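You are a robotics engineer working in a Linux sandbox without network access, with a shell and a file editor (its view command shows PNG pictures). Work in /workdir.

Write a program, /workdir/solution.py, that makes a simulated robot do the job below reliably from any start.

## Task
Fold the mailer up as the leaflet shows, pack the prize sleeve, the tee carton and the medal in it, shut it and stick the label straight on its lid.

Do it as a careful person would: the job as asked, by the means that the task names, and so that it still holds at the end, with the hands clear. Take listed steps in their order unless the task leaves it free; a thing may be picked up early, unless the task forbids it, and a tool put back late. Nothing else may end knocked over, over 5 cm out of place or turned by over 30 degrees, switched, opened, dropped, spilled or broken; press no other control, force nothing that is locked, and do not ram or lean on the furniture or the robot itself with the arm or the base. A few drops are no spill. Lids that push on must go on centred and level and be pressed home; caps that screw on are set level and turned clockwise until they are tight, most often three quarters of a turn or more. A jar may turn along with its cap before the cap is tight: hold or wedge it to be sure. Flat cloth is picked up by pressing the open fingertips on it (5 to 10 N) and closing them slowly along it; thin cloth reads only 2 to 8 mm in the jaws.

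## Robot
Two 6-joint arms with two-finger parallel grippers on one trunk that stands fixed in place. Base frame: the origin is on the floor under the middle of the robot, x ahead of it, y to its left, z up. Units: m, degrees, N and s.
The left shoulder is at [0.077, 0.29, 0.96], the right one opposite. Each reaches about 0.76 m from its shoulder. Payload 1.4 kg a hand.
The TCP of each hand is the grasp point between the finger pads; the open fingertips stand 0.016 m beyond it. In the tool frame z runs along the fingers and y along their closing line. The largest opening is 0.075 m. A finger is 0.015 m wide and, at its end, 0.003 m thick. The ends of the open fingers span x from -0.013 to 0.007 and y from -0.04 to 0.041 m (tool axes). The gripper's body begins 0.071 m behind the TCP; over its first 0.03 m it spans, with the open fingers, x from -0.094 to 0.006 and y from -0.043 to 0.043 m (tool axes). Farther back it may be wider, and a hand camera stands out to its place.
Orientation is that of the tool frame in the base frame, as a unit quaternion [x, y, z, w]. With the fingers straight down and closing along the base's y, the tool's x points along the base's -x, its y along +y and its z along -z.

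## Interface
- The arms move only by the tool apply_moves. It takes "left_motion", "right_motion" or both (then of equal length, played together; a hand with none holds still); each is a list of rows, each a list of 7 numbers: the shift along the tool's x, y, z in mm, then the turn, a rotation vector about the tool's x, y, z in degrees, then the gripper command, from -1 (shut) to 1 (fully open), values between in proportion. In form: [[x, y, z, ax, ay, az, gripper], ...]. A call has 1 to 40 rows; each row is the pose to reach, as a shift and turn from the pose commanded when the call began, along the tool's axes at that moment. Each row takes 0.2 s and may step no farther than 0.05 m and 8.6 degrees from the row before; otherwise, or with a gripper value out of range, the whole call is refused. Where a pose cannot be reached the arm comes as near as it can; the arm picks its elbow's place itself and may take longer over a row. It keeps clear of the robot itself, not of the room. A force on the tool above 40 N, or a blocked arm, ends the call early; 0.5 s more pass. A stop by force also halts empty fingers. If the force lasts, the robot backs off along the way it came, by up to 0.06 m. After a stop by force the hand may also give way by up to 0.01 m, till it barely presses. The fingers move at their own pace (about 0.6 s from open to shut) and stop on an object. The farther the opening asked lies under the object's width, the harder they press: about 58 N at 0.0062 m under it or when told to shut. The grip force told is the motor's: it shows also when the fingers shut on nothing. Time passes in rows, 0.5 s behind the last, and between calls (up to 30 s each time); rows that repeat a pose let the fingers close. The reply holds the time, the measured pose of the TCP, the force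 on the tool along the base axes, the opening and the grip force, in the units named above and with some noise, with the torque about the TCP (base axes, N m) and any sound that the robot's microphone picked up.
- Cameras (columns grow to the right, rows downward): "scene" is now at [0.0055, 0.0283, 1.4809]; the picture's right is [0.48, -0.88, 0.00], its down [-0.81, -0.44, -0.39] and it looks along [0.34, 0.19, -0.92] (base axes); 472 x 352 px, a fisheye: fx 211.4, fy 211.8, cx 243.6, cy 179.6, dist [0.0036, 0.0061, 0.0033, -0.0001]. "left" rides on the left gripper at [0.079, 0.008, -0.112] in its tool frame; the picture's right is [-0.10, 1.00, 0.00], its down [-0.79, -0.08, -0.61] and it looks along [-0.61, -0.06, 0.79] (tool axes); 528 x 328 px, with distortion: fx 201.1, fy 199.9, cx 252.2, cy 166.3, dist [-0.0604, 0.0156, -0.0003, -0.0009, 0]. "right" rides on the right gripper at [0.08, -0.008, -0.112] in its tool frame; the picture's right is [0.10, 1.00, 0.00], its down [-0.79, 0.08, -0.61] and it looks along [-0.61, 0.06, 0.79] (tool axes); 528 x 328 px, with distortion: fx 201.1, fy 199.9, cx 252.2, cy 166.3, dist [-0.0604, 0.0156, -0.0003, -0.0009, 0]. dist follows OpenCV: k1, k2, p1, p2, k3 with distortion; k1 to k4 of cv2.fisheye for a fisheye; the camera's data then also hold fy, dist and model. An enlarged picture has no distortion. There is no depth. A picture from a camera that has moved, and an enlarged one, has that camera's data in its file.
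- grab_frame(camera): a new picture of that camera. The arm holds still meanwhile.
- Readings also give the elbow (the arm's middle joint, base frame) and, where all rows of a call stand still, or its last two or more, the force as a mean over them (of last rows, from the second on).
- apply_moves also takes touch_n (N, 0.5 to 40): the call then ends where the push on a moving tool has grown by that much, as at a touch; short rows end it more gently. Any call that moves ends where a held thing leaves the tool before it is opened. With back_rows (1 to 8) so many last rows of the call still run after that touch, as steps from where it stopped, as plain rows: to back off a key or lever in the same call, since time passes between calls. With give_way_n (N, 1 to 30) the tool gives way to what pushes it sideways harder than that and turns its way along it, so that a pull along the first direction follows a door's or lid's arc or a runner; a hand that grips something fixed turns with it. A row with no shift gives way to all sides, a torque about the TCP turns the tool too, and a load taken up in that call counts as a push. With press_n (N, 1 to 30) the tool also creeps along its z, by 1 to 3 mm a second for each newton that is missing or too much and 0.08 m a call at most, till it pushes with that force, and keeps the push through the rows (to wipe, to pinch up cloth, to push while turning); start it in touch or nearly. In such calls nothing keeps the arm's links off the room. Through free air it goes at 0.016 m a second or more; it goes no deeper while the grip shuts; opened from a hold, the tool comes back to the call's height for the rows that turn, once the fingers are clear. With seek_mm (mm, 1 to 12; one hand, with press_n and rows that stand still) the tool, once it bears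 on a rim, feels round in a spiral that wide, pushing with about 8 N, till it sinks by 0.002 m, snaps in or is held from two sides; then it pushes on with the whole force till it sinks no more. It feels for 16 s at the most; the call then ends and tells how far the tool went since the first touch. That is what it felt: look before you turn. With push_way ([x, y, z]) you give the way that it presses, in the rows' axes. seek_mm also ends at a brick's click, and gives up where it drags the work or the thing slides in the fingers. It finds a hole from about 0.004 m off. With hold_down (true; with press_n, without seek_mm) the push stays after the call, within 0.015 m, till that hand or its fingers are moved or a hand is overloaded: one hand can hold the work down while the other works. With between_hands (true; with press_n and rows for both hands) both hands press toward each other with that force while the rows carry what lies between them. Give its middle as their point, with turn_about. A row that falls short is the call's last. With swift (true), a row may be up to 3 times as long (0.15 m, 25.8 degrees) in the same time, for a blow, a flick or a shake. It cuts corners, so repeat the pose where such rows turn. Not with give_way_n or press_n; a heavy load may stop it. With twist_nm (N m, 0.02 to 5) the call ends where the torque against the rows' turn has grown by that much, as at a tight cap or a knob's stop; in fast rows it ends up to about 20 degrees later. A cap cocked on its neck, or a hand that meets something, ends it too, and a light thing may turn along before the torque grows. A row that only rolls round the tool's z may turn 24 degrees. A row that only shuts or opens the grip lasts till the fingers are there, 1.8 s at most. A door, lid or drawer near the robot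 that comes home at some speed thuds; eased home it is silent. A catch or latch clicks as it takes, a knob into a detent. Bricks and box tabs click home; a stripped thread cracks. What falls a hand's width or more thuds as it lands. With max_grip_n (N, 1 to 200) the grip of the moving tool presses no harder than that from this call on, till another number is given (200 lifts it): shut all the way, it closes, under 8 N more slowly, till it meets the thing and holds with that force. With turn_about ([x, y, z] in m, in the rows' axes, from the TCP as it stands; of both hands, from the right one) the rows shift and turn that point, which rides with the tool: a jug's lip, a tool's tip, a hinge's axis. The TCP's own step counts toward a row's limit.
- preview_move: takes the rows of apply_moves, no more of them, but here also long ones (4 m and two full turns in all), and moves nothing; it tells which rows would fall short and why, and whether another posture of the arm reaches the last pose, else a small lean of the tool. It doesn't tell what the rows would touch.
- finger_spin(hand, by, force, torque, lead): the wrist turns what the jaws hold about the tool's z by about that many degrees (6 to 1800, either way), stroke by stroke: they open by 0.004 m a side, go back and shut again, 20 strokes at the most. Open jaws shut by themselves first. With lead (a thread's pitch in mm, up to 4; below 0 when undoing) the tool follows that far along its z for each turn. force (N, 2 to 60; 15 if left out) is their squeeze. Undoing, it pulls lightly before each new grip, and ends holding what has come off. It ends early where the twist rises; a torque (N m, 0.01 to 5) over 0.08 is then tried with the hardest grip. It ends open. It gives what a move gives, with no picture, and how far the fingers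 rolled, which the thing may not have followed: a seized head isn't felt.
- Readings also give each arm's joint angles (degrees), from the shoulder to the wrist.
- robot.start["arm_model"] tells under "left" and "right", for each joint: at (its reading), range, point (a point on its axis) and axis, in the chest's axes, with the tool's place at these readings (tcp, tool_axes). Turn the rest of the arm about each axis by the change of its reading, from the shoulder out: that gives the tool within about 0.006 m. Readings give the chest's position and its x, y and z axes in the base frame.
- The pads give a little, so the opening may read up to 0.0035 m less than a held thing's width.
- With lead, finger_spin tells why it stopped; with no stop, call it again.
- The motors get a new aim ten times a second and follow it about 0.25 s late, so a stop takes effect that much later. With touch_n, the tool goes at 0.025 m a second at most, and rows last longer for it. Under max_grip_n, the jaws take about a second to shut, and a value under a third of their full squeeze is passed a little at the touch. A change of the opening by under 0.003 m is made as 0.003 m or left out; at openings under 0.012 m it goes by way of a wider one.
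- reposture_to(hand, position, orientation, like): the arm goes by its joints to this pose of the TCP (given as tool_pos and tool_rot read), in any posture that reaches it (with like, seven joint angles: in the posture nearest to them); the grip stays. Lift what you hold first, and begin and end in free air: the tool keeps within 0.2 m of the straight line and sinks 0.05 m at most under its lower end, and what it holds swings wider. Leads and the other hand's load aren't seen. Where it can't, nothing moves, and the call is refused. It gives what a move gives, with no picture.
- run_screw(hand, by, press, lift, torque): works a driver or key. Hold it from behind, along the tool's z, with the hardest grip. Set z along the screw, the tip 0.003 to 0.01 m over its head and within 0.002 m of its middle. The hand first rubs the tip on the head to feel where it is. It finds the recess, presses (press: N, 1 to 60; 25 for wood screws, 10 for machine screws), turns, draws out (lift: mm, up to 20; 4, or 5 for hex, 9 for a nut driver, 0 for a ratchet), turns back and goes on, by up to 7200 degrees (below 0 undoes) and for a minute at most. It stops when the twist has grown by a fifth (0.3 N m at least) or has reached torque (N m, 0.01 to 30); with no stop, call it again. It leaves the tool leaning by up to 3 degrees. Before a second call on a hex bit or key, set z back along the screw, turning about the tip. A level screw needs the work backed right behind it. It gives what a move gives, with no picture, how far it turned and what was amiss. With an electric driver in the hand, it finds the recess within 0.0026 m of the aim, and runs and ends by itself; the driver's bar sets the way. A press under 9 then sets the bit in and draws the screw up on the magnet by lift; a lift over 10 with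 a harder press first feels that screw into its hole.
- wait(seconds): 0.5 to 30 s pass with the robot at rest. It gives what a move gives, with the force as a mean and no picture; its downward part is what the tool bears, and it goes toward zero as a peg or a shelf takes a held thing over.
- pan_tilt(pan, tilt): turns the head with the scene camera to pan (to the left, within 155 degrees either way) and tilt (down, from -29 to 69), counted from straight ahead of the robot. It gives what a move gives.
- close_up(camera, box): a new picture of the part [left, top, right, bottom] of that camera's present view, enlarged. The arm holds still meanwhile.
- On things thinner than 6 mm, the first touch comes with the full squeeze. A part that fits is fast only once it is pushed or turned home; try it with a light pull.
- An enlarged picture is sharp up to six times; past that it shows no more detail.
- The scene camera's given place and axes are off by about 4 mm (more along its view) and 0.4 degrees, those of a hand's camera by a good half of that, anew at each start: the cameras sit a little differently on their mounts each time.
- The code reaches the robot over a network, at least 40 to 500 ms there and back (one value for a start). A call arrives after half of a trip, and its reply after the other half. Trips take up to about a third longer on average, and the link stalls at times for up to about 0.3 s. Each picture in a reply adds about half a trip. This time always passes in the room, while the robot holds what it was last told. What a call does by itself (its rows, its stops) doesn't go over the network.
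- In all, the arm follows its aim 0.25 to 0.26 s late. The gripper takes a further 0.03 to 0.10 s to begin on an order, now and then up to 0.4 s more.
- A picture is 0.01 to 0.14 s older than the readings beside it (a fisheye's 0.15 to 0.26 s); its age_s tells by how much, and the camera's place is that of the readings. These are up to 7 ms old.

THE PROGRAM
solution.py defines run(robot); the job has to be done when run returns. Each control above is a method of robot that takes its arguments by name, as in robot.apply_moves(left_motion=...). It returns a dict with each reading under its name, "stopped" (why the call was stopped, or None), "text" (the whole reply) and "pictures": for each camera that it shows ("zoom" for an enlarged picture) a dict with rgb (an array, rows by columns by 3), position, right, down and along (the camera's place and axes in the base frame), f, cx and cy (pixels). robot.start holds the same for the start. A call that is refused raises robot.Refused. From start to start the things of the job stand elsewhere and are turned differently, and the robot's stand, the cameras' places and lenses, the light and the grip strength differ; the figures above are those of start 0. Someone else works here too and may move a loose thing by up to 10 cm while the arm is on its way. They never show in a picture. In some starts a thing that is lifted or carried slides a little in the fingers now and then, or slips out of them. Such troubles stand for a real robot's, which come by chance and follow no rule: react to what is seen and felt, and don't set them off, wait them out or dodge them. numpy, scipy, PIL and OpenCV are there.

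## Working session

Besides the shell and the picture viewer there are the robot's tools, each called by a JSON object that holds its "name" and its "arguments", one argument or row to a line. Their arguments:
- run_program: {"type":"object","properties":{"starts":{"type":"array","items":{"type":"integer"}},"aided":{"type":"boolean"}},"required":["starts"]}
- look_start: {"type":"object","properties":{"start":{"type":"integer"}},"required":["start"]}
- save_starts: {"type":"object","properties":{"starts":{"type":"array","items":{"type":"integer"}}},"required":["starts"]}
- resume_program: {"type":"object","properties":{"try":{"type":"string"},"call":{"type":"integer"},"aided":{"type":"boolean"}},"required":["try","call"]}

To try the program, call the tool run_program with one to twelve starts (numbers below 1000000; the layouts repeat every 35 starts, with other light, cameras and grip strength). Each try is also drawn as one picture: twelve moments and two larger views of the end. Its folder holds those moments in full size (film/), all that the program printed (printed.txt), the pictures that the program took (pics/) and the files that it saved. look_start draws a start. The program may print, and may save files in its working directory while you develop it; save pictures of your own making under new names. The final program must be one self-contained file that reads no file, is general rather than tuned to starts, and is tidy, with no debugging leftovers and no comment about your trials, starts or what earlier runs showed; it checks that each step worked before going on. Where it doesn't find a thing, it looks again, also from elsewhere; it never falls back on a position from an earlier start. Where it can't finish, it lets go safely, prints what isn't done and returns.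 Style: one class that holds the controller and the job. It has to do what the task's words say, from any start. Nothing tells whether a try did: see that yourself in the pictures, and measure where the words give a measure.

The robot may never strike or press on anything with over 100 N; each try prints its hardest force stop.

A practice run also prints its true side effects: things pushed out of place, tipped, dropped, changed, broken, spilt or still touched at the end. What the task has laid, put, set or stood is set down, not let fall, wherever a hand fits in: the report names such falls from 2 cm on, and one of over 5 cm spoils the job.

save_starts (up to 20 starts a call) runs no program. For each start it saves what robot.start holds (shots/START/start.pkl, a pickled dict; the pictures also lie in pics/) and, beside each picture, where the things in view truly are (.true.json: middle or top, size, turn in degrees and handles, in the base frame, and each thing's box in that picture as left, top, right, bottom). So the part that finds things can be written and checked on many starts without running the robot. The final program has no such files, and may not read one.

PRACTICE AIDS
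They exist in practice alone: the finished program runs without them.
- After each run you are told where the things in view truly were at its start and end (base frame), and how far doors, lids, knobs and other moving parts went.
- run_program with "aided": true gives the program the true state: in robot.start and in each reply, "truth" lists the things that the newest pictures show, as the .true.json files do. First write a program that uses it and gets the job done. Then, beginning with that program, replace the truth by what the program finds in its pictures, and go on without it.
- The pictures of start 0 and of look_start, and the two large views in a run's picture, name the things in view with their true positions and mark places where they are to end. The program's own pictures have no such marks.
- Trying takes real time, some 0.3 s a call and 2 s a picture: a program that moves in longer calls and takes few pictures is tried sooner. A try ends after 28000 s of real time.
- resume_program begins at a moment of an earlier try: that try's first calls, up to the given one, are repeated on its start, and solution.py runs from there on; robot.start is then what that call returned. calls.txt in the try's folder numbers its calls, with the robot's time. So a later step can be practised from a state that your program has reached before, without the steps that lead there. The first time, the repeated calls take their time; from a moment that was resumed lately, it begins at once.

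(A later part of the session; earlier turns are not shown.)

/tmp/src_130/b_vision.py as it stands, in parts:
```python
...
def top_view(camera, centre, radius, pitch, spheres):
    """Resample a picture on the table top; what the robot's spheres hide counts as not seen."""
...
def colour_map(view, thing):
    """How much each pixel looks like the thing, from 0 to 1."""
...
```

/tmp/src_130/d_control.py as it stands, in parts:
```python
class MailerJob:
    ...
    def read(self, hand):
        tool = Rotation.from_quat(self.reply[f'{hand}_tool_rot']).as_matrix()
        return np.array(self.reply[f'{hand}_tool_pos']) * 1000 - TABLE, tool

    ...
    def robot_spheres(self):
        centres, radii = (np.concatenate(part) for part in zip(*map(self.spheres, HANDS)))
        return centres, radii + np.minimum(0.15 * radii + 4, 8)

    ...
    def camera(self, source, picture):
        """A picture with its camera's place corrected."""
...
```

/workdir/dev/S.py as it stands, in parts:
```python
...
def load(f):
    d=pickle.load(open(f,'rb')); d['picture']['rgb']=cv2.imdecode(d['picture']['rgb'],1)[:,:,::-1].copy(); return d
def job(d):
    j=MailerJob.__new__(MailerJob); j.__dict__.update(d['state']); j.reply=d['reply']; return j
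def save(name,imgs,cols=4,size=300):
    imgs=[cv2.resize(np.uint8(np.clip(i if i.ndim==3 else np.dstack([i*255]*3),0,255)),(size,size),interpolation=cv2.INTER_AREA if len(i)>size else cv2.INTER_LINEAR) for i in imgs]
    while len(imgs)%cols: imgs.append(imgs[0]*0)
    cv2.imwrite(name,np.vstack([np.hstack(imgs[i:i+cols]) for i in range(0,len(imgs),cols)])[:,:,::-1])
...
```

```bash
cd /workdir; cat src/i_steps.py
```

```text
    # ------------------------------------------------------------ folding

    def angles(self, hand, panel):
        return [self.folds[crease(name, hand)] for name in chain(panel)]

    def expect(self, hand, panel, angles):
        self.folds.update(zip([crease(name, hand) for name in chain(panel)], angles))

    def pinch(self, hand, rim):
        """Press one finger on a flat panel, catch its rim with the other, and tilt the hand to bend the rim up."""
        level = pinching(rim)
        middle = level._replace(at=level.at + 37.5 * outward(rim) - Z, tip=TIP)
        self.approach(hand, shifted(level, 70 * Z))
        self.move(hand, shifted(level, 10 * Z), shifted(level, 5 * Z), middle, shifted(middle, force=down(3)),
                  shifted(middle, force=down(rim.press)), hold=1, max_grip_n=FIRM)
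        self.move(hand, shifted(middle, force=down(rim.press), width=67), hold=1)
        self.move(hand, shifted(middle, force=down(rim.press), width=0), max_grip_n=rim.squeeze)
        first = self.width(hand)
        pivot = self.where(hand, finger(rim.pinch.side, first)) * (1, 1, 0)
        for tilt in (4, 15, 30):
            self.move(hand, pinching(rim, tilt, self.width(hand), rim.press)._replace(at=pivot, width=0), swing=2.5)
            if self.width(hand) < first - 8 - 0.3 * tilt:
                break
        self.move(hand, *(pinching(rim, tilt, 75, push)._replace(at=pivot) for push in (12, 12, 0)),
                  pinching(rim, tilt / 2)._replace(at=pivot + 70 * Z))
        self.park(hand)

    def lift(self, hand, rim):
        """Get a panel that lies flat, or nearly, into the jaws; gives its fold angles there."""
        panel = rim.pinch.panel
        for count in range(7):
            rot, shift = folded(panel, self.angles(hand, panel))
            height = (rot @ ((*rim.pinch.point, 0) - 5 * outward(rim)) + shift)[2] - CARD / 2
            angles = self.angles(hand, rim.grip.panel)
            if sum(angles) > 24:
                angles[-1] += sum(self.angles(hand, panel)) - sum(angles)
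                self.take(hand, astride(rim.grip, angles), 32, depth(rim) + 12, 30)
                return angles
            if count and height > max(10 - count, 6):
                self.approach(hand, scooping(rim)[0])
                self.move(hand, *scooping(rim)[1:3], step=9, hold=2)
                low = self.where(hand, finger(-rim.grip.side, 40))[2]
                self.move(hand, *scooping(rim, low)[3:], step=9, hold=1)
                self.clamp(hand, astride(rim.grip, rim.angles))
                return rim.angles
            self.pinch(hand, rim)
            self.watch({crease(panel, hand): (0, 32)})
        raise RuntimeError(f'the {crease(panel, hand)} panel would not lift')

    def bend(self, hand, grip, keys, push, dwell=0):
        self.move(hand, *bending(grip, keys, push), hold=2)
        if self.width(hand) < CARD / 3:
            raise RuntimeError(f'the {crease(grip.panel, hand)} panel slipped out of the jaws')
        if dwell:
            self.wait(dwell)

    def fold_front(self, hand='left'):
        self.hold_down(OTHER[hand], 'front')
        start = self.lift(hand, FRONT_RIM)
        self.release(OTHER[hand], 0, 0, 70)
        self.bend(hand, FRONT_RIM.grip, [np.ravel(start), [150]], 6, 20)
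        self.bend(hand, FRONT_RIM.grip, [150, 86], 2)
        for side in HANDS:
            self.expect(side, 'front ear', (86, -12))  # the side panels bend the ears back on the way
        self.carry(hand, [astride(FRONT_RIM.grip, 86)], 'ear')
        self.release(hand, 30)

    def fold_handle(self, hand='left'):
        """Bend up one back ear, as a handle for the back wall."""
        self.hold_down(OTHER[hand], 'ear')
        start = np.ravel(self.lift(hand, EAR_RIM))[-1]
        self.bend(hand, EAR_RIM.grip, [start, 112], 3, 6)
        self.bend(hand, EAR_RIM.grip, [112, 65], 1)
        self.expect(hand, 'back ear', (0, 65))
        self.release(hand)
        self.release(OTHER[hand], 0, 0, 70)

    def fold_back(self, hand='left'):
        self.stage('ear' if self.folds['back'] < 40 else 'back')
        start = self.angles(hand, 'back ear')
        self.take(hand, astride(HANDLE, start), 30)
        if start[0] < 40:
            self.bend(hand, HANDLE, [start, (35, 65)], 4)
            self.expect(hand, 'back ear', (35, 65))
            self.carry(hand, bending(HANDLE, [(35, 65), BACK_WALL_KEYS[0]], 1), 'back')
        self.bend(hand, HANDLE, BACK_WALL_KEYS if start[0] < 40 else [start] + BACK_WALL_KEYS[2:], 6, 20)
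        self.bend(hand, HANDLE, [BACK_WALL_KEYS[-1], (83, 0)], 2)
        self.expect(hand, 'back ear', (77, 15))
        self.release(hand)

    def fold_ears(self, hand):
        self.hold_down(OTHER[hand], f'{hand} ears')
        for grip, most in ((BACK_EAR, 138), (FRONT_EAR, 145)):
            start = wall, ear = np.maximum(self.angles(hand, grip.panel), (75, 2))
            if ear < 70:
                self.take(hand, astride(grip, start))
                self.bend(hand, grip, [start, (wall, 60), (wall, most)], 1, 6)
                self.bend(hand, grip, [(wall, most), (wall, 88)], 0)
                self.folds[crease(grip.panel, hand)] = 82
                self.draw_off(hand, 20, 40, 70)
        self.park(hand)
        self.release(OTHER[hand], 0, 0, 70)

    def regrip(self, hand, pose):
        """Slide the jaws along the card in them until their tips truly reach as far as the pose."""
        aim = shifted(pose, width=13)
        for gain in (0, 1, 1, 0.7, 0.7):
            excess = (self.where(hand) - pose.at) @ pose.rot[:, 2]
            if abs(excess) < 1.4:
                break
            aim = shifted(aim, back=gain * excess)
            self.move(hand, aim, hold=2)
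        self.clamp(hand, shifted(aim, width=0))

    def crease_side(self, hand):
        """Break the creases of a side's outer wall and its narrow top, which is too stiff to follow otherwise."""
        self.bend(hand, SIDE_RIM.grip, [self.lift(hand, SIDE_RIM)] + SIDE_KEYS[:2], 1)
        for back in (0, 3, 6):  # jaws that reach over the crease keep it straight
            self.regrip(hand, shifted(astride(TOP_STRIP, SIDE_KEYS[1]), back=back))
            self.bend(hand, TOP_STRIP, SIDE_KEYS[1:4], 5)
            if self.lag(hand) < 25:
                break
            self.bend(hand, TOP_STRIP, SIDE_KEYS[3:0:-1], 0)
        self.wait(4)
        self.bend(hand, TOP_STRIP, SIDE_KEYS[3:], 0)
        self.expect(hand, 'inner', (29, 52, 11))
        self.release(hand, 30, 75, 10)

    def roll_side(self, hand):
        """Stand a side wall up and roll its inner panel over the ears into the box."""
        path = raising(self.folds[f'{hand} outer'])
        self.approach(hand, path[0])
        self.move(hand, *path[1:], step=20)
        for poses in (ROLL_SIDE[:10], ROLL_SIDE[10:]):
            self.move(hand, *poses, step=10, swing=3, hold=1)
            if self.lag(hand) > 15:
                raise RuntimeError('the inner wall did not roll into the box')
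        self.expect(hand, 'inner', (90, 85, 95))
        self.move(hand, *PULL_SIDE, max_grip_n=18)

    def latch_side(self, hand):
        """Work the inner panel down until its tab clicks into the floor's slot."""
        for lean in (12, 14, 16, 16):
            self.clamp(hand, DOUBLE_WALL, 10, 18)
            self.move(hand, *along(latching, [[2], [lean]], 2), hold=3)
            self.move(hand, shifted(latching(lean), width=24), shifted(DOUBLE_WALL, width=16))
            if self.clicked:
                break
        else:
            self.flaws.add(f'the {hand} inner wall was not heard to click')
        self.move(hand, shifted(DOUBLE_WALL, width=50), shifted(DOUBLE_WALL, (0, -6, 72), width=50), max_grip_n=FIRM)
        self.park(hand)

    def fold_side(self, hand):
        holder, station = OTHER[hand], f'{hand} side'
        self.clear_way(station)
        self.take(holder, HOLD_FRONT, 40)
        self.carry(holder, [HOLD_FRONT], station)
        self.move(holder, shifted(HOLD_FRONT, force=down(HOLDING)), hold=1)
        self.folds['front'], self.clicked = 88, False
        self.watch()
        if sum(self.angles(hand, 'inner')[1:]) < 45:
            self.crease_side(hand)
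        if self.folds['back'] < 86.5 and self.folds[f'{holder} outer'] < 45:  # the back ear lies flat only on an upright wall
            self.release(holder, 30)
            self.watch()
            start = self.angles(holder, 'back ear')
            self.take(holder, astride(HOLD_BACK, start), 30)
            self.bend(holder, HOLD_BACK, [start, (90, start[1])], HOLDING)
            self.folds['back'] = 90
        self.watch({f'{hand} outer': (5, 60)})
        self.roll_side(hand)
        self.latch_side(hand)

    # ------------------------------------------------------------ packing and shutting

    def seated(self, name):
        """Whether a prize lies in its place; the tall sleeve must also leave room for the others and for the flap."""
        self.watch()
        seat = np.r_[to_world(self.box, SEATS[name])[:2], self.box[2]]
        if missing(self.view('scene', [seat * (1, 1, 0)], 110), name, seat, SEATS[name][2]):
            return False
        place = self.measure(name, seat, base=CARD) if name == 'sleeve' else None
        if place is None:
            return True
        corners = to_local(self.box, outline_points(thing_solids(name, place)))
        return corners[:, 0].max() < 2 and corners[:, 1].min() > -45

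    def pack(self, name):
        if not self.seated(name):
            self.stage('packing')
            _, hand, lean, frame = self.prize_grip(name, self.find(name), [30], {**self.things, 'open box': self.box})
            path = packing(name, hand)
            self.travel(hand, path[0], load=self.pick(name, hand, lean, frame))
            self.check_grip(hand, SIZES[name][0] - 1)
            if self.sight_in_jaws(hand, name) < self.sighted - 8:
                self.set_down(name, hand, [shifted(path[0], -low * Z) for low in (20, 33)], self.box, 20)
                raise RuntimeError(f'the {name} slid in the jaws')
            self.move(hand, *path[1:3], step=35, hold=1)
            with suppress(RuntimeError):
                self.watch()
            self.set_down(name, hand, path[3:], self.box, 7)
            if not self.seated(name):
                raise RuntimeError(f'the {name} is not in its place')
        self.packed.append(name)

    def fold_wing(self, hand):
        self.hold_down(OTHER[hand], f'{hand} wing')
        self.watch()  # the holding hand may drag the light box a little
        if norm(self.where(OTHER[hand]) - HOLD_TRAY.at) > 25:
            raise RuntimeError('the mailer was moved')
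        start = self.angles(hand, 'wing')
        self.take(hand, astride(WING, start), rise=20)
        self.bend(hand, WING, [start, (*start[:2], 146)], 1, 10)
        self.bend(hand, WING, [(*start[:2], 146), (*start[:2], 92)], 0)
        self.folds[f'{hand} wing'] = 86
        self.release(hand, 20, 32, 20)
        self.release(OTHER[hand], 0, 0, 70)

    def fold_flap(self, hand='right'):
        self.stage('lid')
        start = self.angles(hand, 'flap')
        self.take(hand, astride(FLAP_END, start), 44, 65, 0)
        self.bend(hand, FLAP_END, [start, (88, -7, 100)], 3, 8)
        self.bend(hand, FLAP_END, [(88, -7, 100), (88, 0, 58)], 1)
        self.expect(hand, 'flap', (89, 0, 50))
        self.release(hand, 24, 75, 0)

    def reopen(self, hand='right'):
        """Push a lid whose flap has missed the box upright again."""
        path = along(under_flap, [(self.folds['lid'], 20), (-32, 0)], 5)
        self.bear_on(OTHER[hand], HOLD_WALL)
        self.approach(hand, shifted(path[0], (70, -20, 15)))
        self.move(hand, shifted(path[0], (40, -10, 0)), *path, step=15)
        self.wait(8)
        self.move(hand, under_flap(0, 10), shifted(under_flap(0, 10), (70, -20, 0)), step=12)
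        self.expect(hand, 'flap', (90, 0, 45))
        self.park(hand)
        self.release(OTHER[hand], 0, 0, 70)
        self.watch_lid()
        self.fold_flap()
        self.watch_lid()

    def tuck_flap(self, hand):
        """Curl the flap in behind the front wall; gives the spot where the hind finger then holds the lid."""
        path = tucking(self.folds['lid'] + 1.6 * (self.folds['back'] - 90.5))
        self.approach(hand, shifted(path[0], (70, -10, 35)))
        self.move(hand, shifted(path[0], (30, 5, 28)), shifted(path[0], (0, 4, 10)), path[0], step=12, hold=1, max_grip_n=20)
        self.expect(hand, 'flap', (90, 90, 90))
        self.move(hand, *path, hold=2)
        spot = self.where(hand, finger(-1, 32, 7)) - 2 * Z
        self.move(hand, *along(partial(on_lid, spot), [(42, 32, 5), (10, 40, 4), (0, 64, 4)], 6), hold=2)
        return spot

    def shut_lid(self, hand='right'):
        """Tuck the flap in and press the lid home."""
        if self.folds['lid'] < TUCKED and (self.folds['lid'] > 20 or self.folds['flap'] < CREASED):
            self.reopen()
        if self.folds['lid'] < TUCKED:
            spot = self.tuck_flap(hand)
        else:
            rot, shift = folded('lid', self.angles(hand, 'lid'))
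            spot = rot @ (18, 180, -CARD / 2) + shift
            self.approach(hand, on_lid(spot + 50 * Z, 0, 64, 0))
        up = Z + 0.3 * Y
        for rise in (0, 4, 7, 10, 13):  # the flap springs forward off the prizes, and then the lid can sink
            self.move(hand, on_lid(spot + rise * up, 0, 64, 2), hold=3)
            self.move(hand, on_lid(spot - min(spot[2] - 57, 12) * up, 0, 64, 7 + rise / 3), step=4, hold=2)
            if self.lag(hand) < 4 or self.where(hand)[2] < 68:
                self.move(hand, on_lid((spot[0], spot[1] - 6, 57), -3, 64, 12), step=5, hold=3)
                self.wait(5)
                break
        self.release(hand, 64, 20, 70)

    def close(self):
        try:
            self.shut_lid()
        finally:
            self.let_go()
            self.watch_lid()
        if self.folds['lid'] < 87:
            raise RuntimeError('the lid stands ajar')

    def label_seat(self):
        return np.r_[to_world(self.box, LABEL_SEAT)[:2], self.box[2]]

    def label_grip(self, hand, label):
        """The tilt and the slant at which the label is best taken from its block."""
        def merit(way):
            poses = [on_label(*way), on_label(*way, -40, 3), on_label(*way, -15, 60)]
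            return min(self.ease(hand, poses, label, {'shut box': self.box})[0], 4) + (way[0] - abs(way[1])) / 10

        return max(product((60, 50, 42, 35), (0, 15, -15, -25)), key=merit)

    def peel_label(self, hand, label):
        """Lift the label off its block by its free end; gives the slant of the jaws on it."""
        tilt, slant = self.label_grip(hand, label)
        pose = partial(on_label, tilt, slant)
        self.travel(hand, shifted(pose(-66, 25), width=30), label)
        self.move(hand, shifted(pose(-52, 3), width=30), shifted(pose(-18, 3), width=30), place=label, step=12, hold=2)
        with suppress(RuntimeError):  # the jaws' snap on the thin label can trip the force stop
            self.move(hand, *(shifted(pose(), width=width) for width in (24, 18, 12, 8, 4, 0)), place=label, hold=3)
        self.move(hand, pose(-21, 20), pose(-15, 40), pose(-15, 70), place=label, step=6, hold=1)
        return slant

    def lay_label(self, hand='right'):
        """Lay the label on the lid, where the other hand pins it."""
        self.watch()
        if self.measure('label', self.label_seat(), base=LABEL_SEAT[2]) is not None:
            return
        label = self.find_block()
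        pose = partial(on_label, LABEL_TILT, self.peel_label(hand, label))
        self.travel(hand, pose(-5, 60), self.label_seat())
        held = self.measure('label', self.label_seat(), swing=24, base=pose(-5, 60).at[2], slope=93 - LABEL_TILT)
        if held is None and self.measure('label', label) is not None:
            raise RuntimeError('the label stayed on its block')
        askew = 0 if held is None else held[2] - self.box[2]
        with suppress(RuntimeError):
            self.watch()
        seat = self.label_seat() - (askew - np.clip(askew, -1, 1)) * Z
        self.move(hand, pose(-16, 50), pose(-16, 27), pose(-21, 13), pose(-23, 2), place=seat, step=5, hold=2)
        self.travel(OTHER[hand], shifted(HOLD_LABEL, (45, 0, 45)))
        self.move(OTHER[hand], shifted(HOLD_LABEL, 12 * Z), shifted(HOLD_LABEL), HOLD_LABEL, step=10, hold=2)
        opened = [shifted(pose(y, z), width=16, tip=finger(1, 16)) for y, z in ((-23, 2), (-23, 2), (-23, 2), (-50, 5), (-85, 20))]
        self.move(hand, *opened, place=seat, step=6)
        self.park(hand)
        self.release(OTHER[hand], 0, 0, 70)

    def press_label(self, hand='right'):
        """Dab the label down all over; wiping would drag the box along."""
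        self.watch()
        label = self.measure('label', self.label_seat(), base=LABEL_SEAT[2])
        if label is None:
            raise RuntimeError('the label is not on the lid')
        spots = [Pose((x, y, LABEL_SEAT[2] - 1), facing(-90, 4), 0) for y in range(28, -29, -14) for x in (-20, 0, 20)]
        self.travel(hand, shifted(spots[0], 40 * Z), label)
        self.check_place()
        dabs = [shifted(spot, up * Z, force=down(push)) for spot in spots for up, push in ((7, 0), (3, 0), (0, 5), (0, 5), (0, 5), (7, 0))]
        self.move(hand, *dabs, place=label, step=25)
        self.release(hand, 0, 0, 70)
        if abs(wrap(label[2] - self.box[2], 180)) > 6:
            self.flaws.add('the label sits askew')

    # ------------------------------------------------------------ the job

    def survey(self):
        self.call('pan_tilt', pan=0, tilt=60)
        self.park(*sorted(HANDS, key=lambda hand: SIDE[hand] * self.read(hand)[0][1]))
        self.leaflet = None
        self.find_table()
        self.watch()
        view = self.view('scene', outline_points(mailer_solids(self.box, {})), 35)
        self.scene_error += self.camera_error(view, view.eye, [4, 4, 6, 0.4, 0.4, 0.4])[0]
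        for name in PRIZES:
            self.find(name)
        self.find_block()
        self.plan()

    def fold(self, action, goals, doubts):
        """Do a folding action unless the goals' folds have their least angles, and look at what came of it."""
        def short():
            return [name for name, least in goals.items() if self.folds[name] < least]

        if short():
            try:
                action()
            finally:
                self.let_go()
                self.watch(doubts)
        if short():
            raise RuntimeError(f'the {" and ".join(short())} fold did not stay')

    def steps(self):
        def fold(action, least, *names, doubts=None):
            return partial(self.fold, action, dict.fromkeys(names, least), {**dict.fromkeys(names, (-15, 105)), **(doubts or {})})

        steps = {'finding the things': self.survey}
        steps.update({f'calibrating the {hand} arm': partial(self.calibrate, hand) for hand in HANDS})
        steps['folding the front wall'] = fold(self.fold_front, 72, 'front')
        steps['bending a back ear'] = fold(self.fold_handle, 45, 'left back ear')
        steps['folding the back wall'] = fold(self.fold_back, 68, 'back', doubts={'left back ear': (-20, 80)})
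        for hand in HANDS:
            steps[f'folding the {hand} ears'] = fold(partial(self.fold_ears, hand), 66, f'{hand} back ear', f'{hand} front ear',
                                                     doubts={f'{hand} wing': (-10, 70)})
        for hand in HANDS:
            steps[f'folding the {hand} side wall'] = fold(partial(self.fold_side, hand), 72, f'{hand} outer', f'{hand} inner',
                                                          doubts={f'{hand} top': (0, 95)})
        steps.update({f'packing the {name}': partial(self.pack, name) for name in PRIZES})
        steps.update({f'folding the {hand} wing': fold(partial(self.fold_wing, hand), 72, f'{hand} wing') for hand in HANDS})
        steps['folding the flap'] = fold(self.fold_flap, CREASED, 'flap')
        steps['shutting the lid'] = self.close
        steps['laying the label on'] = self.lay_label
        steps['pressing the label down'] = self.press_label
        return steps

    def attempt(self, step):
        """Do a step, again if it goes wrong; gives what went wrong at last, or None."""
        for _ in range(5):
            try:
                self.let_go()
                return step()
            except (RuntimeError, self.robot.Refused) as error:
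                trouble = error
        self.let_go()
        return trouble

    def run(self):
        steps = self.steps()
        for index, name in enumerate(steps):
            trouble = self.attempt(steps[name])
            if trouble:
                print(f'Gave up {name}: {trouble}. Not done: {", ".join(list(steps)[index:])}.')
                return
        print(', but '.join(['The mailer is folded, packed, shut and labelled', *self.flaws]) + '.')


def run(robot):
    MailerJob(robot).run()
```

```bash
cd /workdir; grep -n "def packing" -A22 src/c_poses.py; grep -n "def on_prize" -A8 src/c_poses.py; grep -n "SEATS\|^SIZES" src/a_base.py src/c_poses.py | head; cat dev/S.py; cat src/z_dev.py
```

```text
152:def packing(name, hand):
153-    """Poses that take a prize from beside the box, in front of the wing, to its seat."""
154-    pose, (x, y, z) = on_prize(name), SEATS[name] * np.array([SIDE[hand], 1, 1])
155-    keys = [(x, -25, 76), (x, y, 72), (x, y, z + 8), (x, y, z - 1)]
156-    if name == 'sleeve':  # it must end against the back wall, which it meets in the middle so as not to turn the box
157-        keys = [(0, -25, 76), (0, y, 72), (0, y, z + 14), (0, y + 8, z + 10), (x, y + 9, z + 10), (x, y + 11, z - 1)]
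158-    return [shifted(pose, by) for by in [(215, -25, 35), (150, -25, 76), *keys]]
159-
160-
161-def on_label(tilt, across, y=-23, z=0):
162-    """The jaws on the label's free end, in the label's frame."""
163-    return Pose((0, y, SIZES['block'][2] + 1 + z), facing(0, tilt, across), 0)
164-
165-
166-ROBOT = (0, 0, -90)
167-PARKED = Pose((450, 225, 220), facing(-90), 75)
168-SEATS = {'sleeve': (-31, 4, CARD), 'tee carton': (26, 5, CARD), 'medal': (24, 3, CARD + 18)}
169-LABEL_SEAT, LABEL_TILT = np.array([18, 6, 60]), 60
170-CREASED = 24  # from this angle of the flap on, a finger can curl it
171-TUCKED = 64  # from this angle of the lid on, the flap is behind the front wall
172-
173-FRONT_RIM = Rim(Grip('front', (35, -111), 105, -1), 20, 15, Grip('front', (-32, -81), 112, -1), 35)
174-EAR_RIM = Rim(Grip('back ear', (129, 72), 170, 1), 15, 9, Grip('back ear', (104, 74), 188, 1), 40)
147:def on_prize(name, lean=30):
148-    """The jaws on a prize, in its frame; in front of the middle, so that the hand stays off the open lid."""
149-    return Pose({'sleeve': (0, -7, 27), 'tee carton': (0, -6, 5), 'medal': (0, 0, 5)}[name], facing(-90, lean), 0)
150-
151-
152-def packing(name, hand):
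153-    """Poses that take a prize from beside the box, in front of the wing, to its seat."""
154-    pose, (x, y, z) = on_prize(name), SEATS[name] * np.array([SIDE[hand], 1, 1])
155-    keys = [(x, -25, 76), (x, y, 72), (x, y, z + 8), (x, y, z - 1)]
src/a_base.py:216:SIZES = {'sleeve': (43, 88, 43), 'tee carton': (40, 76, 18), 'medal': (50, 50, 18), 'block': (84, 104, 64),
src/c_poses.py:154:    pose, (x, y, z) = on_prize(name), SEATS[name] * np.array([SIDE[hand], 1, 1])
src/c_poses.py:168:SEATS = {'sleeve': (-31, 4, CARD), 'tee carton': (26, 5, CARD), 'medal': (24, 3, CARD + 18)}
import glob,pickle,json,os,sys
_src=''.join(open(f).read() for f in sorted(glob.glob('/workdir/src/[a-w]_*.py')))
exec(compile(_src,'src','exec'))
np.set_printoptions(precision=1,suppress=True,linewidth=200)
def load(f):
    d=pickle.load(open(f,'rb')); d['picture']['rgb']=cv2.imdecode(d['picture']['rgb'],1)[:,:,::-1].copy(); return d
def job(d):
    j=MailerJob.__new__(MailerJob); j.__dict__.update(d['state']); j.reply=d['reply']; return j
def save(name,imgs,cols=4,size=300):
    imgs=[cv2.resize(np.uint8(np.clip(i if i.ndim==3 else np.dstack([i*255]*3),0,255)),(size,size),interpolation=cv2.INTER_AREA if len(i)>size else cv2.INTER_LINEAR) for i in imgs]
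    while len(imgs)%cols: imgs.append(imgs[0]*0)
    cv2.imwrite(name,np.vstack([np.hstack(imgs[i:i+cols]) for i in range(0,len(imgs),cols)])[:,:,::-1])
import zlib,base64
def restore(run,ck=None,p=None):
    fs=sorted(glob.glob(f'/workdir/runs/{run}/ck_*.b64'))
    f=fs[1] if ck is None else [f for f in fs if int(f[-8:-4])<=ck][-1]
    s=pickle.loads(zlib.decompress(base64.b64decode(open(f).read()))); s['leaflet']=View(*s['leaflet'][0]),np.float64(s['leaflet'][1])
    j=MailerJob.__new__(MailerJob); j.__dict__.update(s)
    if p:
        d=pickle.load(open(f'/workdir/runs/{run}/p_{p:04d}.pkl','rb')); j.__dict__.update(d['state']); j.reply=d['reply']
    return j


# ================================================================ development only
import pickle, time, traceback, os, zlib, base64, sys
np.set_printoptions(precision=1, suppress=True, linewidth=220)
LOG = open('log.txt', 'w')
def log(*a): print(*a, file=LOG, flush=True)
SHORT = {'front wall': 'front', 'back wall': 'back', 'lid': 'lid', 'tuck flap': 'flap'}
for _s in HANDS:
    for _k, _v in {'outer wall': 'outer', 'wall top': 'top', 'inner wall': 'inner', 'front ear': 'front ear', 'back ear': 'back ear', 'lid wing': 'wing'}.items(): SHORT[f'{_s} {_k}'] = f'{_s} {_v}'
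def abbr(n): return {'front': 'F', 'back': 'B', 'lid': 'L', 'flap': 'T'}.get(n) or n[0].upper() + ''.join(w[0] for w in n.split()[1:])
class Halt(Exception): pass
class Dev(MailerJob):
    n = 0; truth = {}; index = 0; STOP = 99; TRIES = 99
    def say(self, *a): log(f'[{self.n} {self.reply["time_s"]:.0f}s]', *a)
    def call(self, control, **k):
        try: r = super().call(control, **k)
        except Exception as e:
            self.n += 1; self.say('REFUSED', str(e)[:300]); raise
        self.n += 1
        if control in ('apply_moves', 'wait'):
            for line in r['text'].split('\n'):
                key = line.split(':')[0]
                if not (key.startswith(('time_s', 'left_', 'right_', 'chest', 'head pan', 'truth', 'stops so far')) or 'joints allow' in key): self.say('  !', self.stack(), line[:200])
            with open('moves.txt', 'a') as f:
                print(self.n, self.stack(), *(f"{h[0]} tip {self.where(h) if self.box is not None else ''} lag {self.actual(h)[0] - self.aim[h][0]} w {self.width(h):.1f} F {np.array(r[h + '_ft_force']).round()}" for h in HANDS if h + '_motion' in k or norm(self.aim[h][4])), file=f)
        if r.get('pictures') and control in ('grab_frame', 'close_up'):
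            self.truth = {t['name']: t for t in r.get('truth') or []}
            pic = dict(next(iter(r['pictures'].values()))); pic['rgb'] = cv2.imencode('.png', pic['rgb'][:, :, ::-1])[1]
            with open(f'p_{self.n:04d}.pkl', 'wb') as f:
                pickle.dump(dict(source=k['camera'], control=control, picture=pic, stack=self.stack(), reply={a: b for a, b in self.reply.items() if a not in ('pictures', 'arm_model', 'text')}, truth=self.truth, state=self.state(False)), f)
        return r
    def stack(self):
        f, names = sys._getframe(), []
        while f: names.append(f.f_code.co_name); f = f.f_back
        names = [n for n in names[::-1] if hasattr(MailerJob, n) and n not in ('call', 'send', 'run', 'attempt', 'fold')]
        return '>'.join(n for n, m in zip(names, [None] + names) if n != m)
    def state(self, full=True):
        s = {k: v for k, v in self.__dict__.items() if k not in ('robot', 'reply', 'scene', 'truth', 'leaflet', 'STOP', 'TRIES')}
        if full and self.leaflet is not None:
            v = self.leaflet[0]; s['leaflet'] = (tuple(v._replace(rgb=None, seen=None)), np.uint8(np.minimum(self.leaflet[1].round(), 255)))
            s['scene'] = dict(self.scene, rgb=np.zeros_like(self.scene['rgb']))
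        return s
    def restore(self, blob):
        s = pickle.loads(zlib.decompress(base64.b64decode(blob))); s['leaflet'] = View(*s['leaflet'][0]), np.float64(s['leaflet'][1]); self.__dict__.update(s)
    def true_place(self, name, d=0):
        t = self.truth.get(name)
        return t and 'centre' in t and np.array([t['centre'][0] * 1000, t['centre'][1] * 1000, t['yaw'] + d])
    def peek(self, tag, *cams):
        for c in cams: self.call('grab_frame', camera=c)
        T0 = dict(self.truth) if cams else {}
        self.view('scene', outline_points(mailer_solids(self.box, self.folds)), 20); T0.update(self.truth); self.truth = T0
        T = {SHORT.get(n[7:]): t.get('now') for n, t in self.truth.items() if SHORT.get(n[7:])}; p = self.true_place('mailer')
        self.say('peek', tag, '' if p is None else f"off {wrap(p - self.box)} tilt {self.truth['mailer']['tilt']}", ' '.join(f'{abbr(n)}={T[n]:.0f}' for n in self.folds if abs(T.get(n, 0)) > 2.5))
    def watch(self, doubts=None):
        self.doubts = doubts
        try: super().watch(doubts)
        finally:
            T = {SHORT.get(n[7:]): t.get('now') for n, t in self.truth.items() if SHORT.get(n[7:])}; p = self.true_place('mailer')
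            self.say('watch', self.box, f'm{self.matched:.2f}', '' if p is None or self.box is None else f"err {wrap(self.box - p)} tilt {self.truth['mailer']['tilt']}",
                     ' '.join(f"{abbr(n)}={a:.0f}" + (f"({T[n]:.0f})" if n in T and abs(T[n] - a) > 2.5 else '') for n, a in self.folds.items() if max(abs(a), abs(T.get(n, 0))) > 3.5))
    def measure(self, name, near, source='scene', **lie):
        self.asked = name, near, source, lie; r = super().measure(name, near, source, **lie); p = self.true_place({'sleeve': 'prize sleeve'}.get(name, name), 0 if name == 'label' else -90)
        self.say('measure', name, source, r, '' if p is None or r is None else f"err {wrap(r - p, np.array([999, 999, 90]))}"); return r
    def sight_in_jaws(self, hand, name): r = super().sight_in_jaws(hand, name); self.say('sight', name, r, r - self.sighted if 'pick' not in self.stack() else ''); return r
    def glance(self, *a):
        r = super().glance(*a)
        if len(a) > 2: self.say('side truth', [self.truth.get(n, {}).get('now') for n in ('mailer back wall', 'mailer lid', 'mailer tuck flap')])
        return r
    def check_grip(self, hand, *a): self.say('grip', self.stack(), hand, f'{self.width(hand):.1f}'); super().check_grip(hand, *a)
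    def plan(self): super().plan(); self.say('plan edge', self.edge, {n: f'{p} {self.fitness(n, p)[0]:.0f}' for n, p in self.stations.items()})
    def calibrate(self, hand): super().calibrate(hand); self.say('errors', hand, self.errors[hand] * np.r_[[1] * 6, [10] * 4, [1] * 11])
    def shift(self, name, used): self.say('SHIFT', name, self.things.get(name)); super().shift(name, used); self.say('shifted to', self.things.get(name))
    def steps(self):
        def wrapped(index, name, step):
            def go():
                if index >= self.STOP: raise Halt
                self.index = index
                with open(f'ck_{self.n:04d}.b64', 'wb') as f: f.write(base64.b64encode(zlib.compress(pickle.dumps(self.state()))))
                self.say('== STEP', index, name)
                try: return step()
                except (RuntimeError, self.robot.Refused) as e:
                    self.say('FAILED', name, ':', str(e)[:150], '/', e.__context__, [f.name for f in traceback.extract_tb(e.__traceback__)][2:]); print('retry', self.n, name, ':', str(e)[:80])
                    self.TRIES -= 1
                    if self.TRIES <= 0: raise Halt
                    raise
            return go
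        return {name: wrapped(i, name, step) for i, (name, step) in enumerate(super().steps().items()) if i >= self.index}
    def run(self):
        t = time.time()
        try: super().run()
        except Halt: print('halt at', self.index)
        except Exception: log(traceback.format_exc()); print(traceback.format_exc()[-400:])
        self.say('END real', round(time.time() - t), 'cpu', round(time.process_time()))
```

```bash
cd /workdir; cat src/d_control.py
```

```text
class MailerJob:
    """The arms' controller and the job. A step that goes wrong raises RuntimeError and is tried again."""

    FRICTION = np.array([0.15, 0.25, 0.3, 0.22, 0.22, 0.2])  # degrees by which each joint trails its command
    AMPLE = 9.0  # ease beyond this is of no further use
    LEVER = np.array([1, 1, 2.5])  # mm that a unit of a place's x, y and yaw counts for

    def __init__(self, robot):
        self.robot, self.reply = robot, robot.start
        self.errors = {hand: ERROR_MEAN.copy() for hand in HANDS}
        self.sent = {hand: self.read(hand) for hand in HANDS}
        self.joints = {hand: inverse(hand, *self.sent[hand]) for hand in HANDS}
        self.aim = {hand: (*self.actual(hand), self.width(hand), np.array(TIP), np.zeros(3)) for hand in HANDS}
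        self.heading, self.unsure = {hand: np.zeros(6) for hand in HANDS}, set(HANDS)
        self.scene, self.scene_error = None, np.zeros(6)
        self.box, self.things, self.stations, self.packed = None, {}, {}, []
        self.folds = {crease(panel, hand): 0.0 for panel in list(PANELS)[1:] for hand in HANDS}
        self.edge, self.leaflet, self.sighted = None, None, None
        self.clicked, self.awkward, self.flaws = False, set(), set()

    # ------------------------------------------------------------ readings

    def call(self, control, **arguments):
        reply = getattr(self.robot, control)(**arguments)
        if 'left_tool_pos' in reply:
            self.reply = reply
        self.clicked |= bool(re.search('heard:.*click', reply['text']))
        return reply

    def read(self, hand):
        tool = Rotation.from_quat(self.reply[f'{hand}_tool_rot']).as_matrix()
        return np.array(self.reply[f'{hand}_tool_pos']) * 1000 - TABLE, tool

    def width(self, hand):
        return self.reply[f'{hand}_width'] * 1000

    def error(self, hand, q, count=ARM_ERRORS):
        return error_basis(hand, q)[:, :count] @ self.errors[hand][:count]

    def actual(self, hand):
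        tcp, tool = self.read(hand)
        error = self.error(hand, inverse(hand, tcp, tool))
        return tcp + error[:3], matrix_of(error[3:]) @ tool

    def where(self, hand, tip=TIP, place=None):
        """Where a point of the tool is, in the frame that the hand's poses are given in."""
        tcp, tool = self.actual(hand)
        point = tcp + tool @ np.multiply(tip, (1, SIDE[hand], 1))
        return to_local(self.box if place is None else place, point) * (SIDE[hand], 1, 1)

    def lag(self, hand):
        """How much higher the hand's pushing point is than it was told to be."""
        (tcp, tool), (goal, turned, _, tip, _) = self.actual(hand), self.aim[hand]
        return (tcp - goal + (tool - turned) @ tip)[2]

    def spheres(self, hand, q=None, load=()):
        """Balls that make up the hand, its load and its arm."""
        tcp, tool, pivots, _ = forward(hand, inverse(hand, *self.actual(hand)) if q is None else q)
        centres, radii = hand_spheres(self.width(hand))
        arm = through(pivots[1:5], 50)
        girth = np.where(np.minimum(norm(arm - pivots[2]), norm(arm - pivots[4]) + 60) < 110, 65, 50)
        return np.vstack([[*centres, *load] @ tool.T + tcp, arm]), np.r_[radii, [0] * len(load), girth]

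    def robot_spheres(self):
        centres, radii = (np.concatenate(part) for part in zip(*map(self.spheres, HANDS)))
        return centres, radii + np.minimum(0.15 * radii + 4, 8)

    # ------------------------------------------------------------ motion

    def joints_for(self, hand, tcp, tool, tip, force):
        """Joint command that truly puts the tool at a pose and has its soft joints push with a force."""
        q = nearest_joints(hand, tcp, tool, tip)
        for _ in range(2):
            error = self.error(hand, q)
            q = nearest_joints(hand, tcp - error[:3], matrix_of(-error[3:]) @ tool, tip)
        tcp, tool, pivots, axes = forward(hand, q)
        q += np.cross(axes, tcp + tool @ tip - pivots) @ force / STIFFNESS
        return nearest_joints(hand, *forward(hand, q)[:2], tip)

    def rows_for(self, aims, step, swing):
        """Joint commands and openings that take each hand straight through its aims, all hands in step."""
        rows = {hand: [] for hand in aims}
        for goals in zip(*aims.values()):
            legs = {hand: (self.aim[hand], goal) for hand, goal in zip(aims, goals)}
            count = max(max(norm(b[0] - a[0]) / step, norm(vector_of(a[1].T @ b[1])) / swing, norm(b[4] - a[4]) / 6)
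                        for a, b in legs.values())
            for hand, (a, b) in legs.items():
                for share in np.linspace(0, 1, int(count) + 2)[1:]:
                    tcp, _, width, tip, force = (p + (q - p) * share for p, q in zip(a, b))
                    tool = a[1] @ matrix_of(vector_of(a[1].T @ b[1]) * share)
                    rows[hand].append((self.joints_for(hand, tcp, tool, tip, force), width))
                self.aim[hand] = b
        return rows

    def motion(self, hand, rows):
        """Tool poses to send for these rows, with a lead for the joints' friction."""
        poses = []
        for q, width in rows:
            self.heading[hand] = np.clip(self.heading[hand] + (q - self.joints[hand]) * 5, -1, 1)
            self.joints[hand] = q
            poses.append((*forward(hand, q + self.FRICTION * self.heading[hand])[:2], width))
        return poses

    def batch(self, queue):
        """As many of the queued poses as fit in a call, in steps that the robot takes: each row's index and poses."""
        rows, last = [], self.sent
        for index, poses in enumerate(zip(*queue.values())):
            legs = {hand: (*last[hand][:2], tcp - last[hand][0], vector_of(last[hand][1].T @ tool), width)
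                    for hand, (tcp, tool, width) in zip(queue, poses)}
            count = 1 + int(max(max(norm(leg[2]) / 49, norm(leg[3]) / 8.5) for leg in legs.values()))
            if len(rows) + count > 40:
                break
            for share in np.linspace(0, 1, count + 1)[1:]:
                last = {hand: (tcp + shift * share, tool @ matrix_of(swing * share), width)
                        for hand, (tcp, tool, shift, swing, width) in legs.items()}
                rows.append((index, last))
        return rows

    def relative(self, hand, tcp, tool, width):
        origin, axes = self.sent[hand]
        return np.r_[(tcp - origin) @ axes, vector_of(axes.T @ tool), np.clip(width / 37.5 - 1, -1, 1)].tolist()

    def send(self, moves, hold=0, **options):
        """Play each hand's rows in as many calls as they need, and go on after harmless stops."""
        queue, cuts = {hand: self.motion(hand, part + part[-1:] * hold) for hand, part in moves.items()}, 0
        while any(queue.values()):
            rows = self.batch(queue)
            motions = {f'{hand}_motion': [self.relative(hand, *poses[hand]) for _, poses in rows] for hand in queue}
            reply = self.call('apply_moves', **motions, **options)
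            text, stop = reply['text'], reply['stopped']
            cut = re.search(r'(?:stopped in|as the arm can:) row (\d+)', text)
            index, poses = rows[min(int(cut[1]), len(rows)) - 1 if cut else -1]
            short = 1000 * max(map(float, re.findall(r'short by ([\d.]+) m', text)), default=0)
            self.sent.update({hand: pose[:2] for hand, pose in poses.items()})
            for hand in [hand for hand in HANDS if stop or f'{hand} hand out of reach' in text]:
                self.unsure.add(hand)
                if stop or short > 20 or norm(self.read(hand)[0] - self.sent[hand][0]) < short + 5:
                    self.sent[hand] = self.read(hand)
            cuts += bool(cut or stop)
            struck = stop and 'left the tool' not in text and not any(f'({hand} hand)' in text for hand in set(HANDS) - set(moves))
            if struck or cuts > 7 or (short > 20 and 'would meet' in text):
                raise RuntimeError(f'a move was cut short ({stop or "out of reach"})')
            queue = {hand: part[index + (not stop):] for hand, part in queue.items()}
            for hand in set(HANDS) - set(queue) if stop else ():  # a stop drops the command of the resting hand too
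                queue[hand] = self.motion(hand, [(self.joints[hand], self.aim[hand][2])]) * len(queue[OTHER[hand]])

    def move(self, hand, *poses, place=None, step=30, swing=8, **options):
        """Take a hand through poses in straight lines."""
        place = self.box if place is None else place
        self.send(self.rows_for({hand: [placed(hand, pose, place) for pose in poses]}, step, swing), **options)

    def route(self, hand, goal, load):
        """A way through joint space to the goal that keeps hand and load off everything on the table."""
        start, others = inverse(hand, *self.aim[hand][:2]), self.spheres(OTHER[hand])
        other_arm = arm_points(OTHER[hand], *self.sent[OTHER[hand]])
        card = cKDTree(outline_points(mailer_solids(self.box, self.folds))) if self.box is not None else None

        def cost(keys):
            path = through([start, *keys, goal], 4)
            tcp, tool = (np.array(part) for part in zip(*(forward(hand, q)[:2] for q in path)))
            centres, radii = (np.concatenate(part) for part in zip(*(self.spheres(hand, q, load) for q in path)))
            gaps = [centres[:, 2], self.room(centres, self.things), (norm(centres[:, None] - others[0]) - 1.35 * others[1]).min(1)]
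            gaps += [card.query(centres)[0] - 4] if card else []
            crowding = np.maximum(18 + radii - np.min(gaps, 0), 0) ** 2
            margins = [reach_margin(hand, tcp, tool), arms_apart(arm_points(hand, tcp, tool), other_arm) / 3 - 8]
            return len(path) + crowding.sum() / 10 - np.minimum(margins, 0).sum() * 10

        options = [[]]
        if cost([]) > np.max(abs(goal - start)) / 4 + 8:
            ends, random = [forward(hand, q)[:2] for q in (start, goal)], np.random.default_rng(0)
            for _ in range(40):
                detour = random.uniform((-90, -40, 0), (30, 160, 140)) * (1, -SIDE[hand], 1)
                options.append([inverse(hand, tcp + detour * random.uniform(0.1, 1, 3), tool) for tcp, tool in ends])
        return through([start, *min(options, key=cost), goal], 12)

    def adrift(self, hand):
        """In free air: whether the robot's idea of the command has parted from ours, which is then set nearly right."""
        parted = norm(self.read(hand)[0] - self.sent[hand][0]) > (8 if hand in self.unsure else 16)
        if parted:
            self.sent[hand], self.aim[hand] = self.read(hand), (*self.actual(hand), *self.aim[hand][2:])
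            self.unsure.add(hand)
        return parted

    def travel(self, hand, pose, place=None, load=()):
        """Take a hand to a pose through free air; load holds points of what it carries, in tool axes."""
        aim = placed(hand, pose, self.box if place is None else place)
        self.adrift(hand)
        if norm(aim[0] - self.aim[hand][0]) + norm(vector_of(aim[1].T @ self.aim[hand][1])) + abs(aim[2] - self.aim[hand][2]) < 1:
            return
        path = self.route(hand, inverse(hand, *aim[:2]), load)
        self.send(self.rows_for({hand: [(*forward(hand, q)[:2], *aim[2:]) for q in path]}, 48, 8.3), hold=1,
                  max_grip_n=GENTLE if len(load) else FIRM)
        if self.adrift(hand):
            self.move(hand, pose, place=place, hold=1)

    def park(self, *hands):
        """Take hands out of the way; there a command that a stop has left unsure is given anew, in absolute terms."""
        for hand in hands:
            self.travel(hand, PARKED, ROBOT)
            if hand in self.unsure:
                tcp, tool = self.sent[hand]
                self.call('reposture_to', hand=hand, position=((tcp + TABLE) / 1000).tolist(),
                          orientation=Rotation.from_matrix(tool).as_quat().tolist(), like=list(self.reply[f'{hand}_joint angles']))
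                self.unsure.remove(hand)

    def wait(self, seconds):
        self.call('wait', seconds=seconds)

    # ------------------------------------------------------------ pictures

    def camera(self, source, picture):
        """A picture with its camera's place corrected."""
        if source == 'scene':
            pivot, error = picture['position'] * 1000 - TABLE, self.scene_error
        else:
            pivot, error = self.read(source)[0], self.error(source, inverse(source, *self.read(source)), None)
        rot = matrix_of(error[3:])
        position = pivot + error[:3] + rot @ (picture['position'] * 1000 - TABLE - pivot)
        axes = {axis: rot @ picture[axis] for axis in ('right', 'down', 'along')}
        return dict(picture, position=(position + TABLE) / 1000, **axes)

    def view(self, source, points, margin, pitch=1.0):
        """A new top view around these points, from the scene camera (enlarged) or a hand's camera."""
        picture = self.scene if source == 'scene' else self.call('grab_frame', camera=source)['pictures'][source]
        camera = self.camera(source, picture)
        flat = shadow(camera['position'] * 1000 - TABLE, points)
        flat = np.clip(flat, np.min(points, 0)[:2] - 150, np.max(points, 0)[:2] + 150)
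        low, high = flat.min(0) - margin, flat.max(0) + margin
        if source == 'scene':
            pixels = project(camera, [(x, y, 0) for x in np.linspace(low[0], high[0], 3) for y in (low[1], high[1])])
            box = np.clip([pixels.min(0), pixels.max(0) + 1], 0, picture['rgb'].shape[1::-1]).astype(int)
            camera = self.camera(source, self.call('close_up', camera=source, box=box.ravel().tolist())['pictures']['zoom'])
        view = top_view(camera, (low + high) / 2, np.max(high - low) / 2, pitch, self.robot_spheres())
        return self.on_table(view) if source == 'scene' else view

    def on_table(self, view):
        """A scene view less the leaflet and the floor."""
        if self.leaflet:
            steps = np.arange(len(view.seen)) * view.pitch
            grid = np.stack(np.meshgrid(view.corner[0] + steps, view.corner[1] + steps), -1)
            view.seen[(sample(*self.leaflet, grid) < 4) | (grid[..., 0] < self.edge - 4)] = 0
        return view
```

```bash
cd /workdir; W=170 dev/lg 130_start179 0 40 | head -20; cat > /tmp/t1.py <<'E'
exec(open('dev/S.py').read())
import sys
imgs=[]
for f in sorted(glob.glob('runs/130_start179/p_*.pkl'))[:12]:
    d=load(f); print(f[-8:],d['stack'],d['control'], d['state'].get('asked',[None])[0])
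    if d['state'].get('asked',[None])[0]=='tee carton' and d['control']=='close_up':
        j=job(d); name,near,src,lie=j.asked; print(near, d['truth'].get('tee carton'))
        cam=j.camera('scene',d['picture']); j.leaflet=None
        view=top_view(cam,near,100,1.0,j.robot_spheres())
        red, green, blue = np.moveaxis(cv2.GaussianBlur(view.rgb, (0, 0), 0.6), -1, 0) + 4
        brown = (view.seen > 0) & (red > 1.15 * green) & (green > blue)
        print('brown share',brown.mean(),[np.median(c[brown]) for c in (red,green,blue)],[np.median(c[view.seen>0]) for c in (red,green,blue)])
        imgs+=[view.rgb,np.float32(brown),colour_map(view,name),view.seen]
save('/tmp/a.png',imgs[:8])
E
python3 /tmp/t1.py
```

```text
6 == STEP 0 finding the things
10 watch [454.4 69.5 -83.9] m0.80 err [-3.6 -7.5 0.1] 
13 measure sleeve scene [ 496.9 403.6 -178.2] err [-5.1 -9.4 -0.2]
15 measure tee carton scene None 
17 measure tee carton scene None 
17 FAILED finding the things : the tee carton was not found
17 == STEP 0 finding the things
20 watch [454.2 69.6 -84. ] m0.79 err [-3.8 -7.4 -0. ] 
22 measure sleeve scene [ 497.2 403.9 -178.4] err [-4.8 -9.1 -0.4]
24 measure tee carton scene None 
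26 measure tee carton scene None 
26 FAILED finding the things : the tee carton was not found
26 == STEP 0 finding the things
29 watch [453.9 69.7 -84. ] m0.79 err [-4.1 -7.3 -0. ] 
31 measure sleeve scene [ 497.2 404. -178.4] err [-4.8 -9. -0.4]
33 measure tee carton scene None 
35 measure tee carton scene None 
35 FAILED finding the things : the tee carton was not found
35 == STEP 0 finding the things
38 watch [453.5 69.8 -84.1] m0.79 err [-4.5 -7.2 -0.1] 
0008.pkl survey>find_table>overview grab_frame None
0009.pkl survey>watch>overview grab_frame None
0010.pkl survey>watch>view close_up None
0011.pkl survey>view close_up None
0012.pkl survey>find>overview grab_frame None
0013.pkl survey>find>measure>view close_up sleeve
0014.pkl survey>find>overview grab_frame sleeve
0015.pkl survey>find>measure>view close_up tee carton
[ 366.  342. -120.] {'name': 'tee carton', 'centre': [0.37, 0.348, 0.749], 'size': [0.076, 0.04, 0.018], 'yaw': -21.0, 'tilt': 0, 'foot_top_z': [0.74, 0.758]}
brown share 0.11389907525510204 [np.float32(172.88885), np.float32(96.70326), np.float32(56.179432)] [np.float32(117.60698), np.float32(104.082794), np.float32(85.53825)]
0016.pkl survey>find>overview grab_frame tee carton
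0017.pkl survey>find>measure>view close_up tee carton
[ 366.  348. -120.] {'name': 'tee carton', 'centre': [0.37, 0.348, 0.749], 'size': [0.076, 0.04, 0.018], 'yaw': -21.0, 'tilt': 0, 'foot_top_z': [0.74, 0.758]}
brown share 0.1122249681122449 [np.float32(177.54265), np.float32(96.80548), np.float32(55.90308)] [np.float32(117.817825), np.float32(104.162186), np.float32(85.63282)]
0019.pkl survey>find_table>overview grab_frame tee carton
0020.pkl survey>watch>view close_up tee carton
[ 366.  348. -120.] {'name': 'tee carton', 'centre': [0.37, 0.348, 0.749], 'size': [0.076, 0.04, 0.018], 'yaw': -21.0, 'tilt': 0, 'foot_top_z': [0.74, 0.758]}
brown share 0.05181760204081633 [np.float32(110.159996), np.float32(83.12079), np.float32(55.741875)] [np.float32(112.45117), np.float32(101.392426), np.float32(83.26567)]
```

View /tmp/a.png

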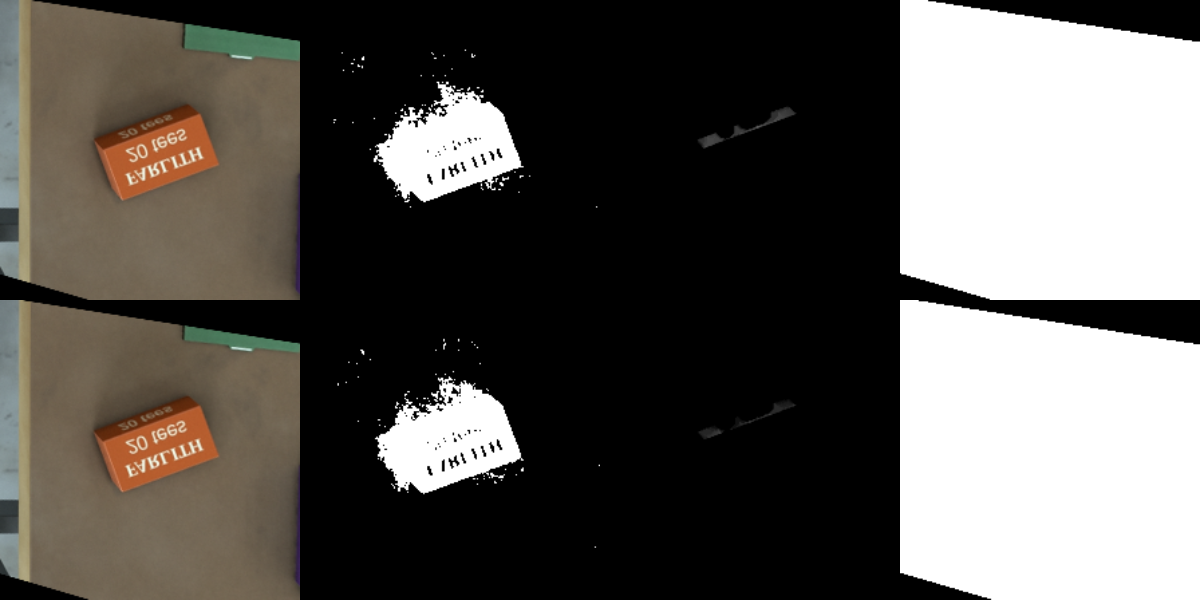

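```bash
cd /workdir; ls shots | wc -l; ls runs | wc -l; ls runs/130_start179 | head -20; ls runs/130_start179/pics | head -5; ls shots/$(ls shots | head -1)/pics; df -h . | tail -1
```

```text
35
223
calls.txt
ck_0006.b64
ck_0017.b64
ck_0026.b64
ck_0035.b64
ck_0044.b64
film
film.png
log.txt
moves.txt
p_0008.pkl
p_0009.pkl
p_0010.pkl
p_0011.pkl
p_0012.pkl
p_0013.pkl
p_0014.pkl
p_0015.pkl
p_0016.pkl
p_0017.pkl
000_left.json
000_left.png
000_right.json
000_right.png
000_scene.json
000_left.json
000_left.png
000_left.true.json
000_right.json
000_right.png
000_right.true.json
000_scene.json
000_scene.png
000_scene.true.json
/dev/vda        252G   11G   71G  13% /
```

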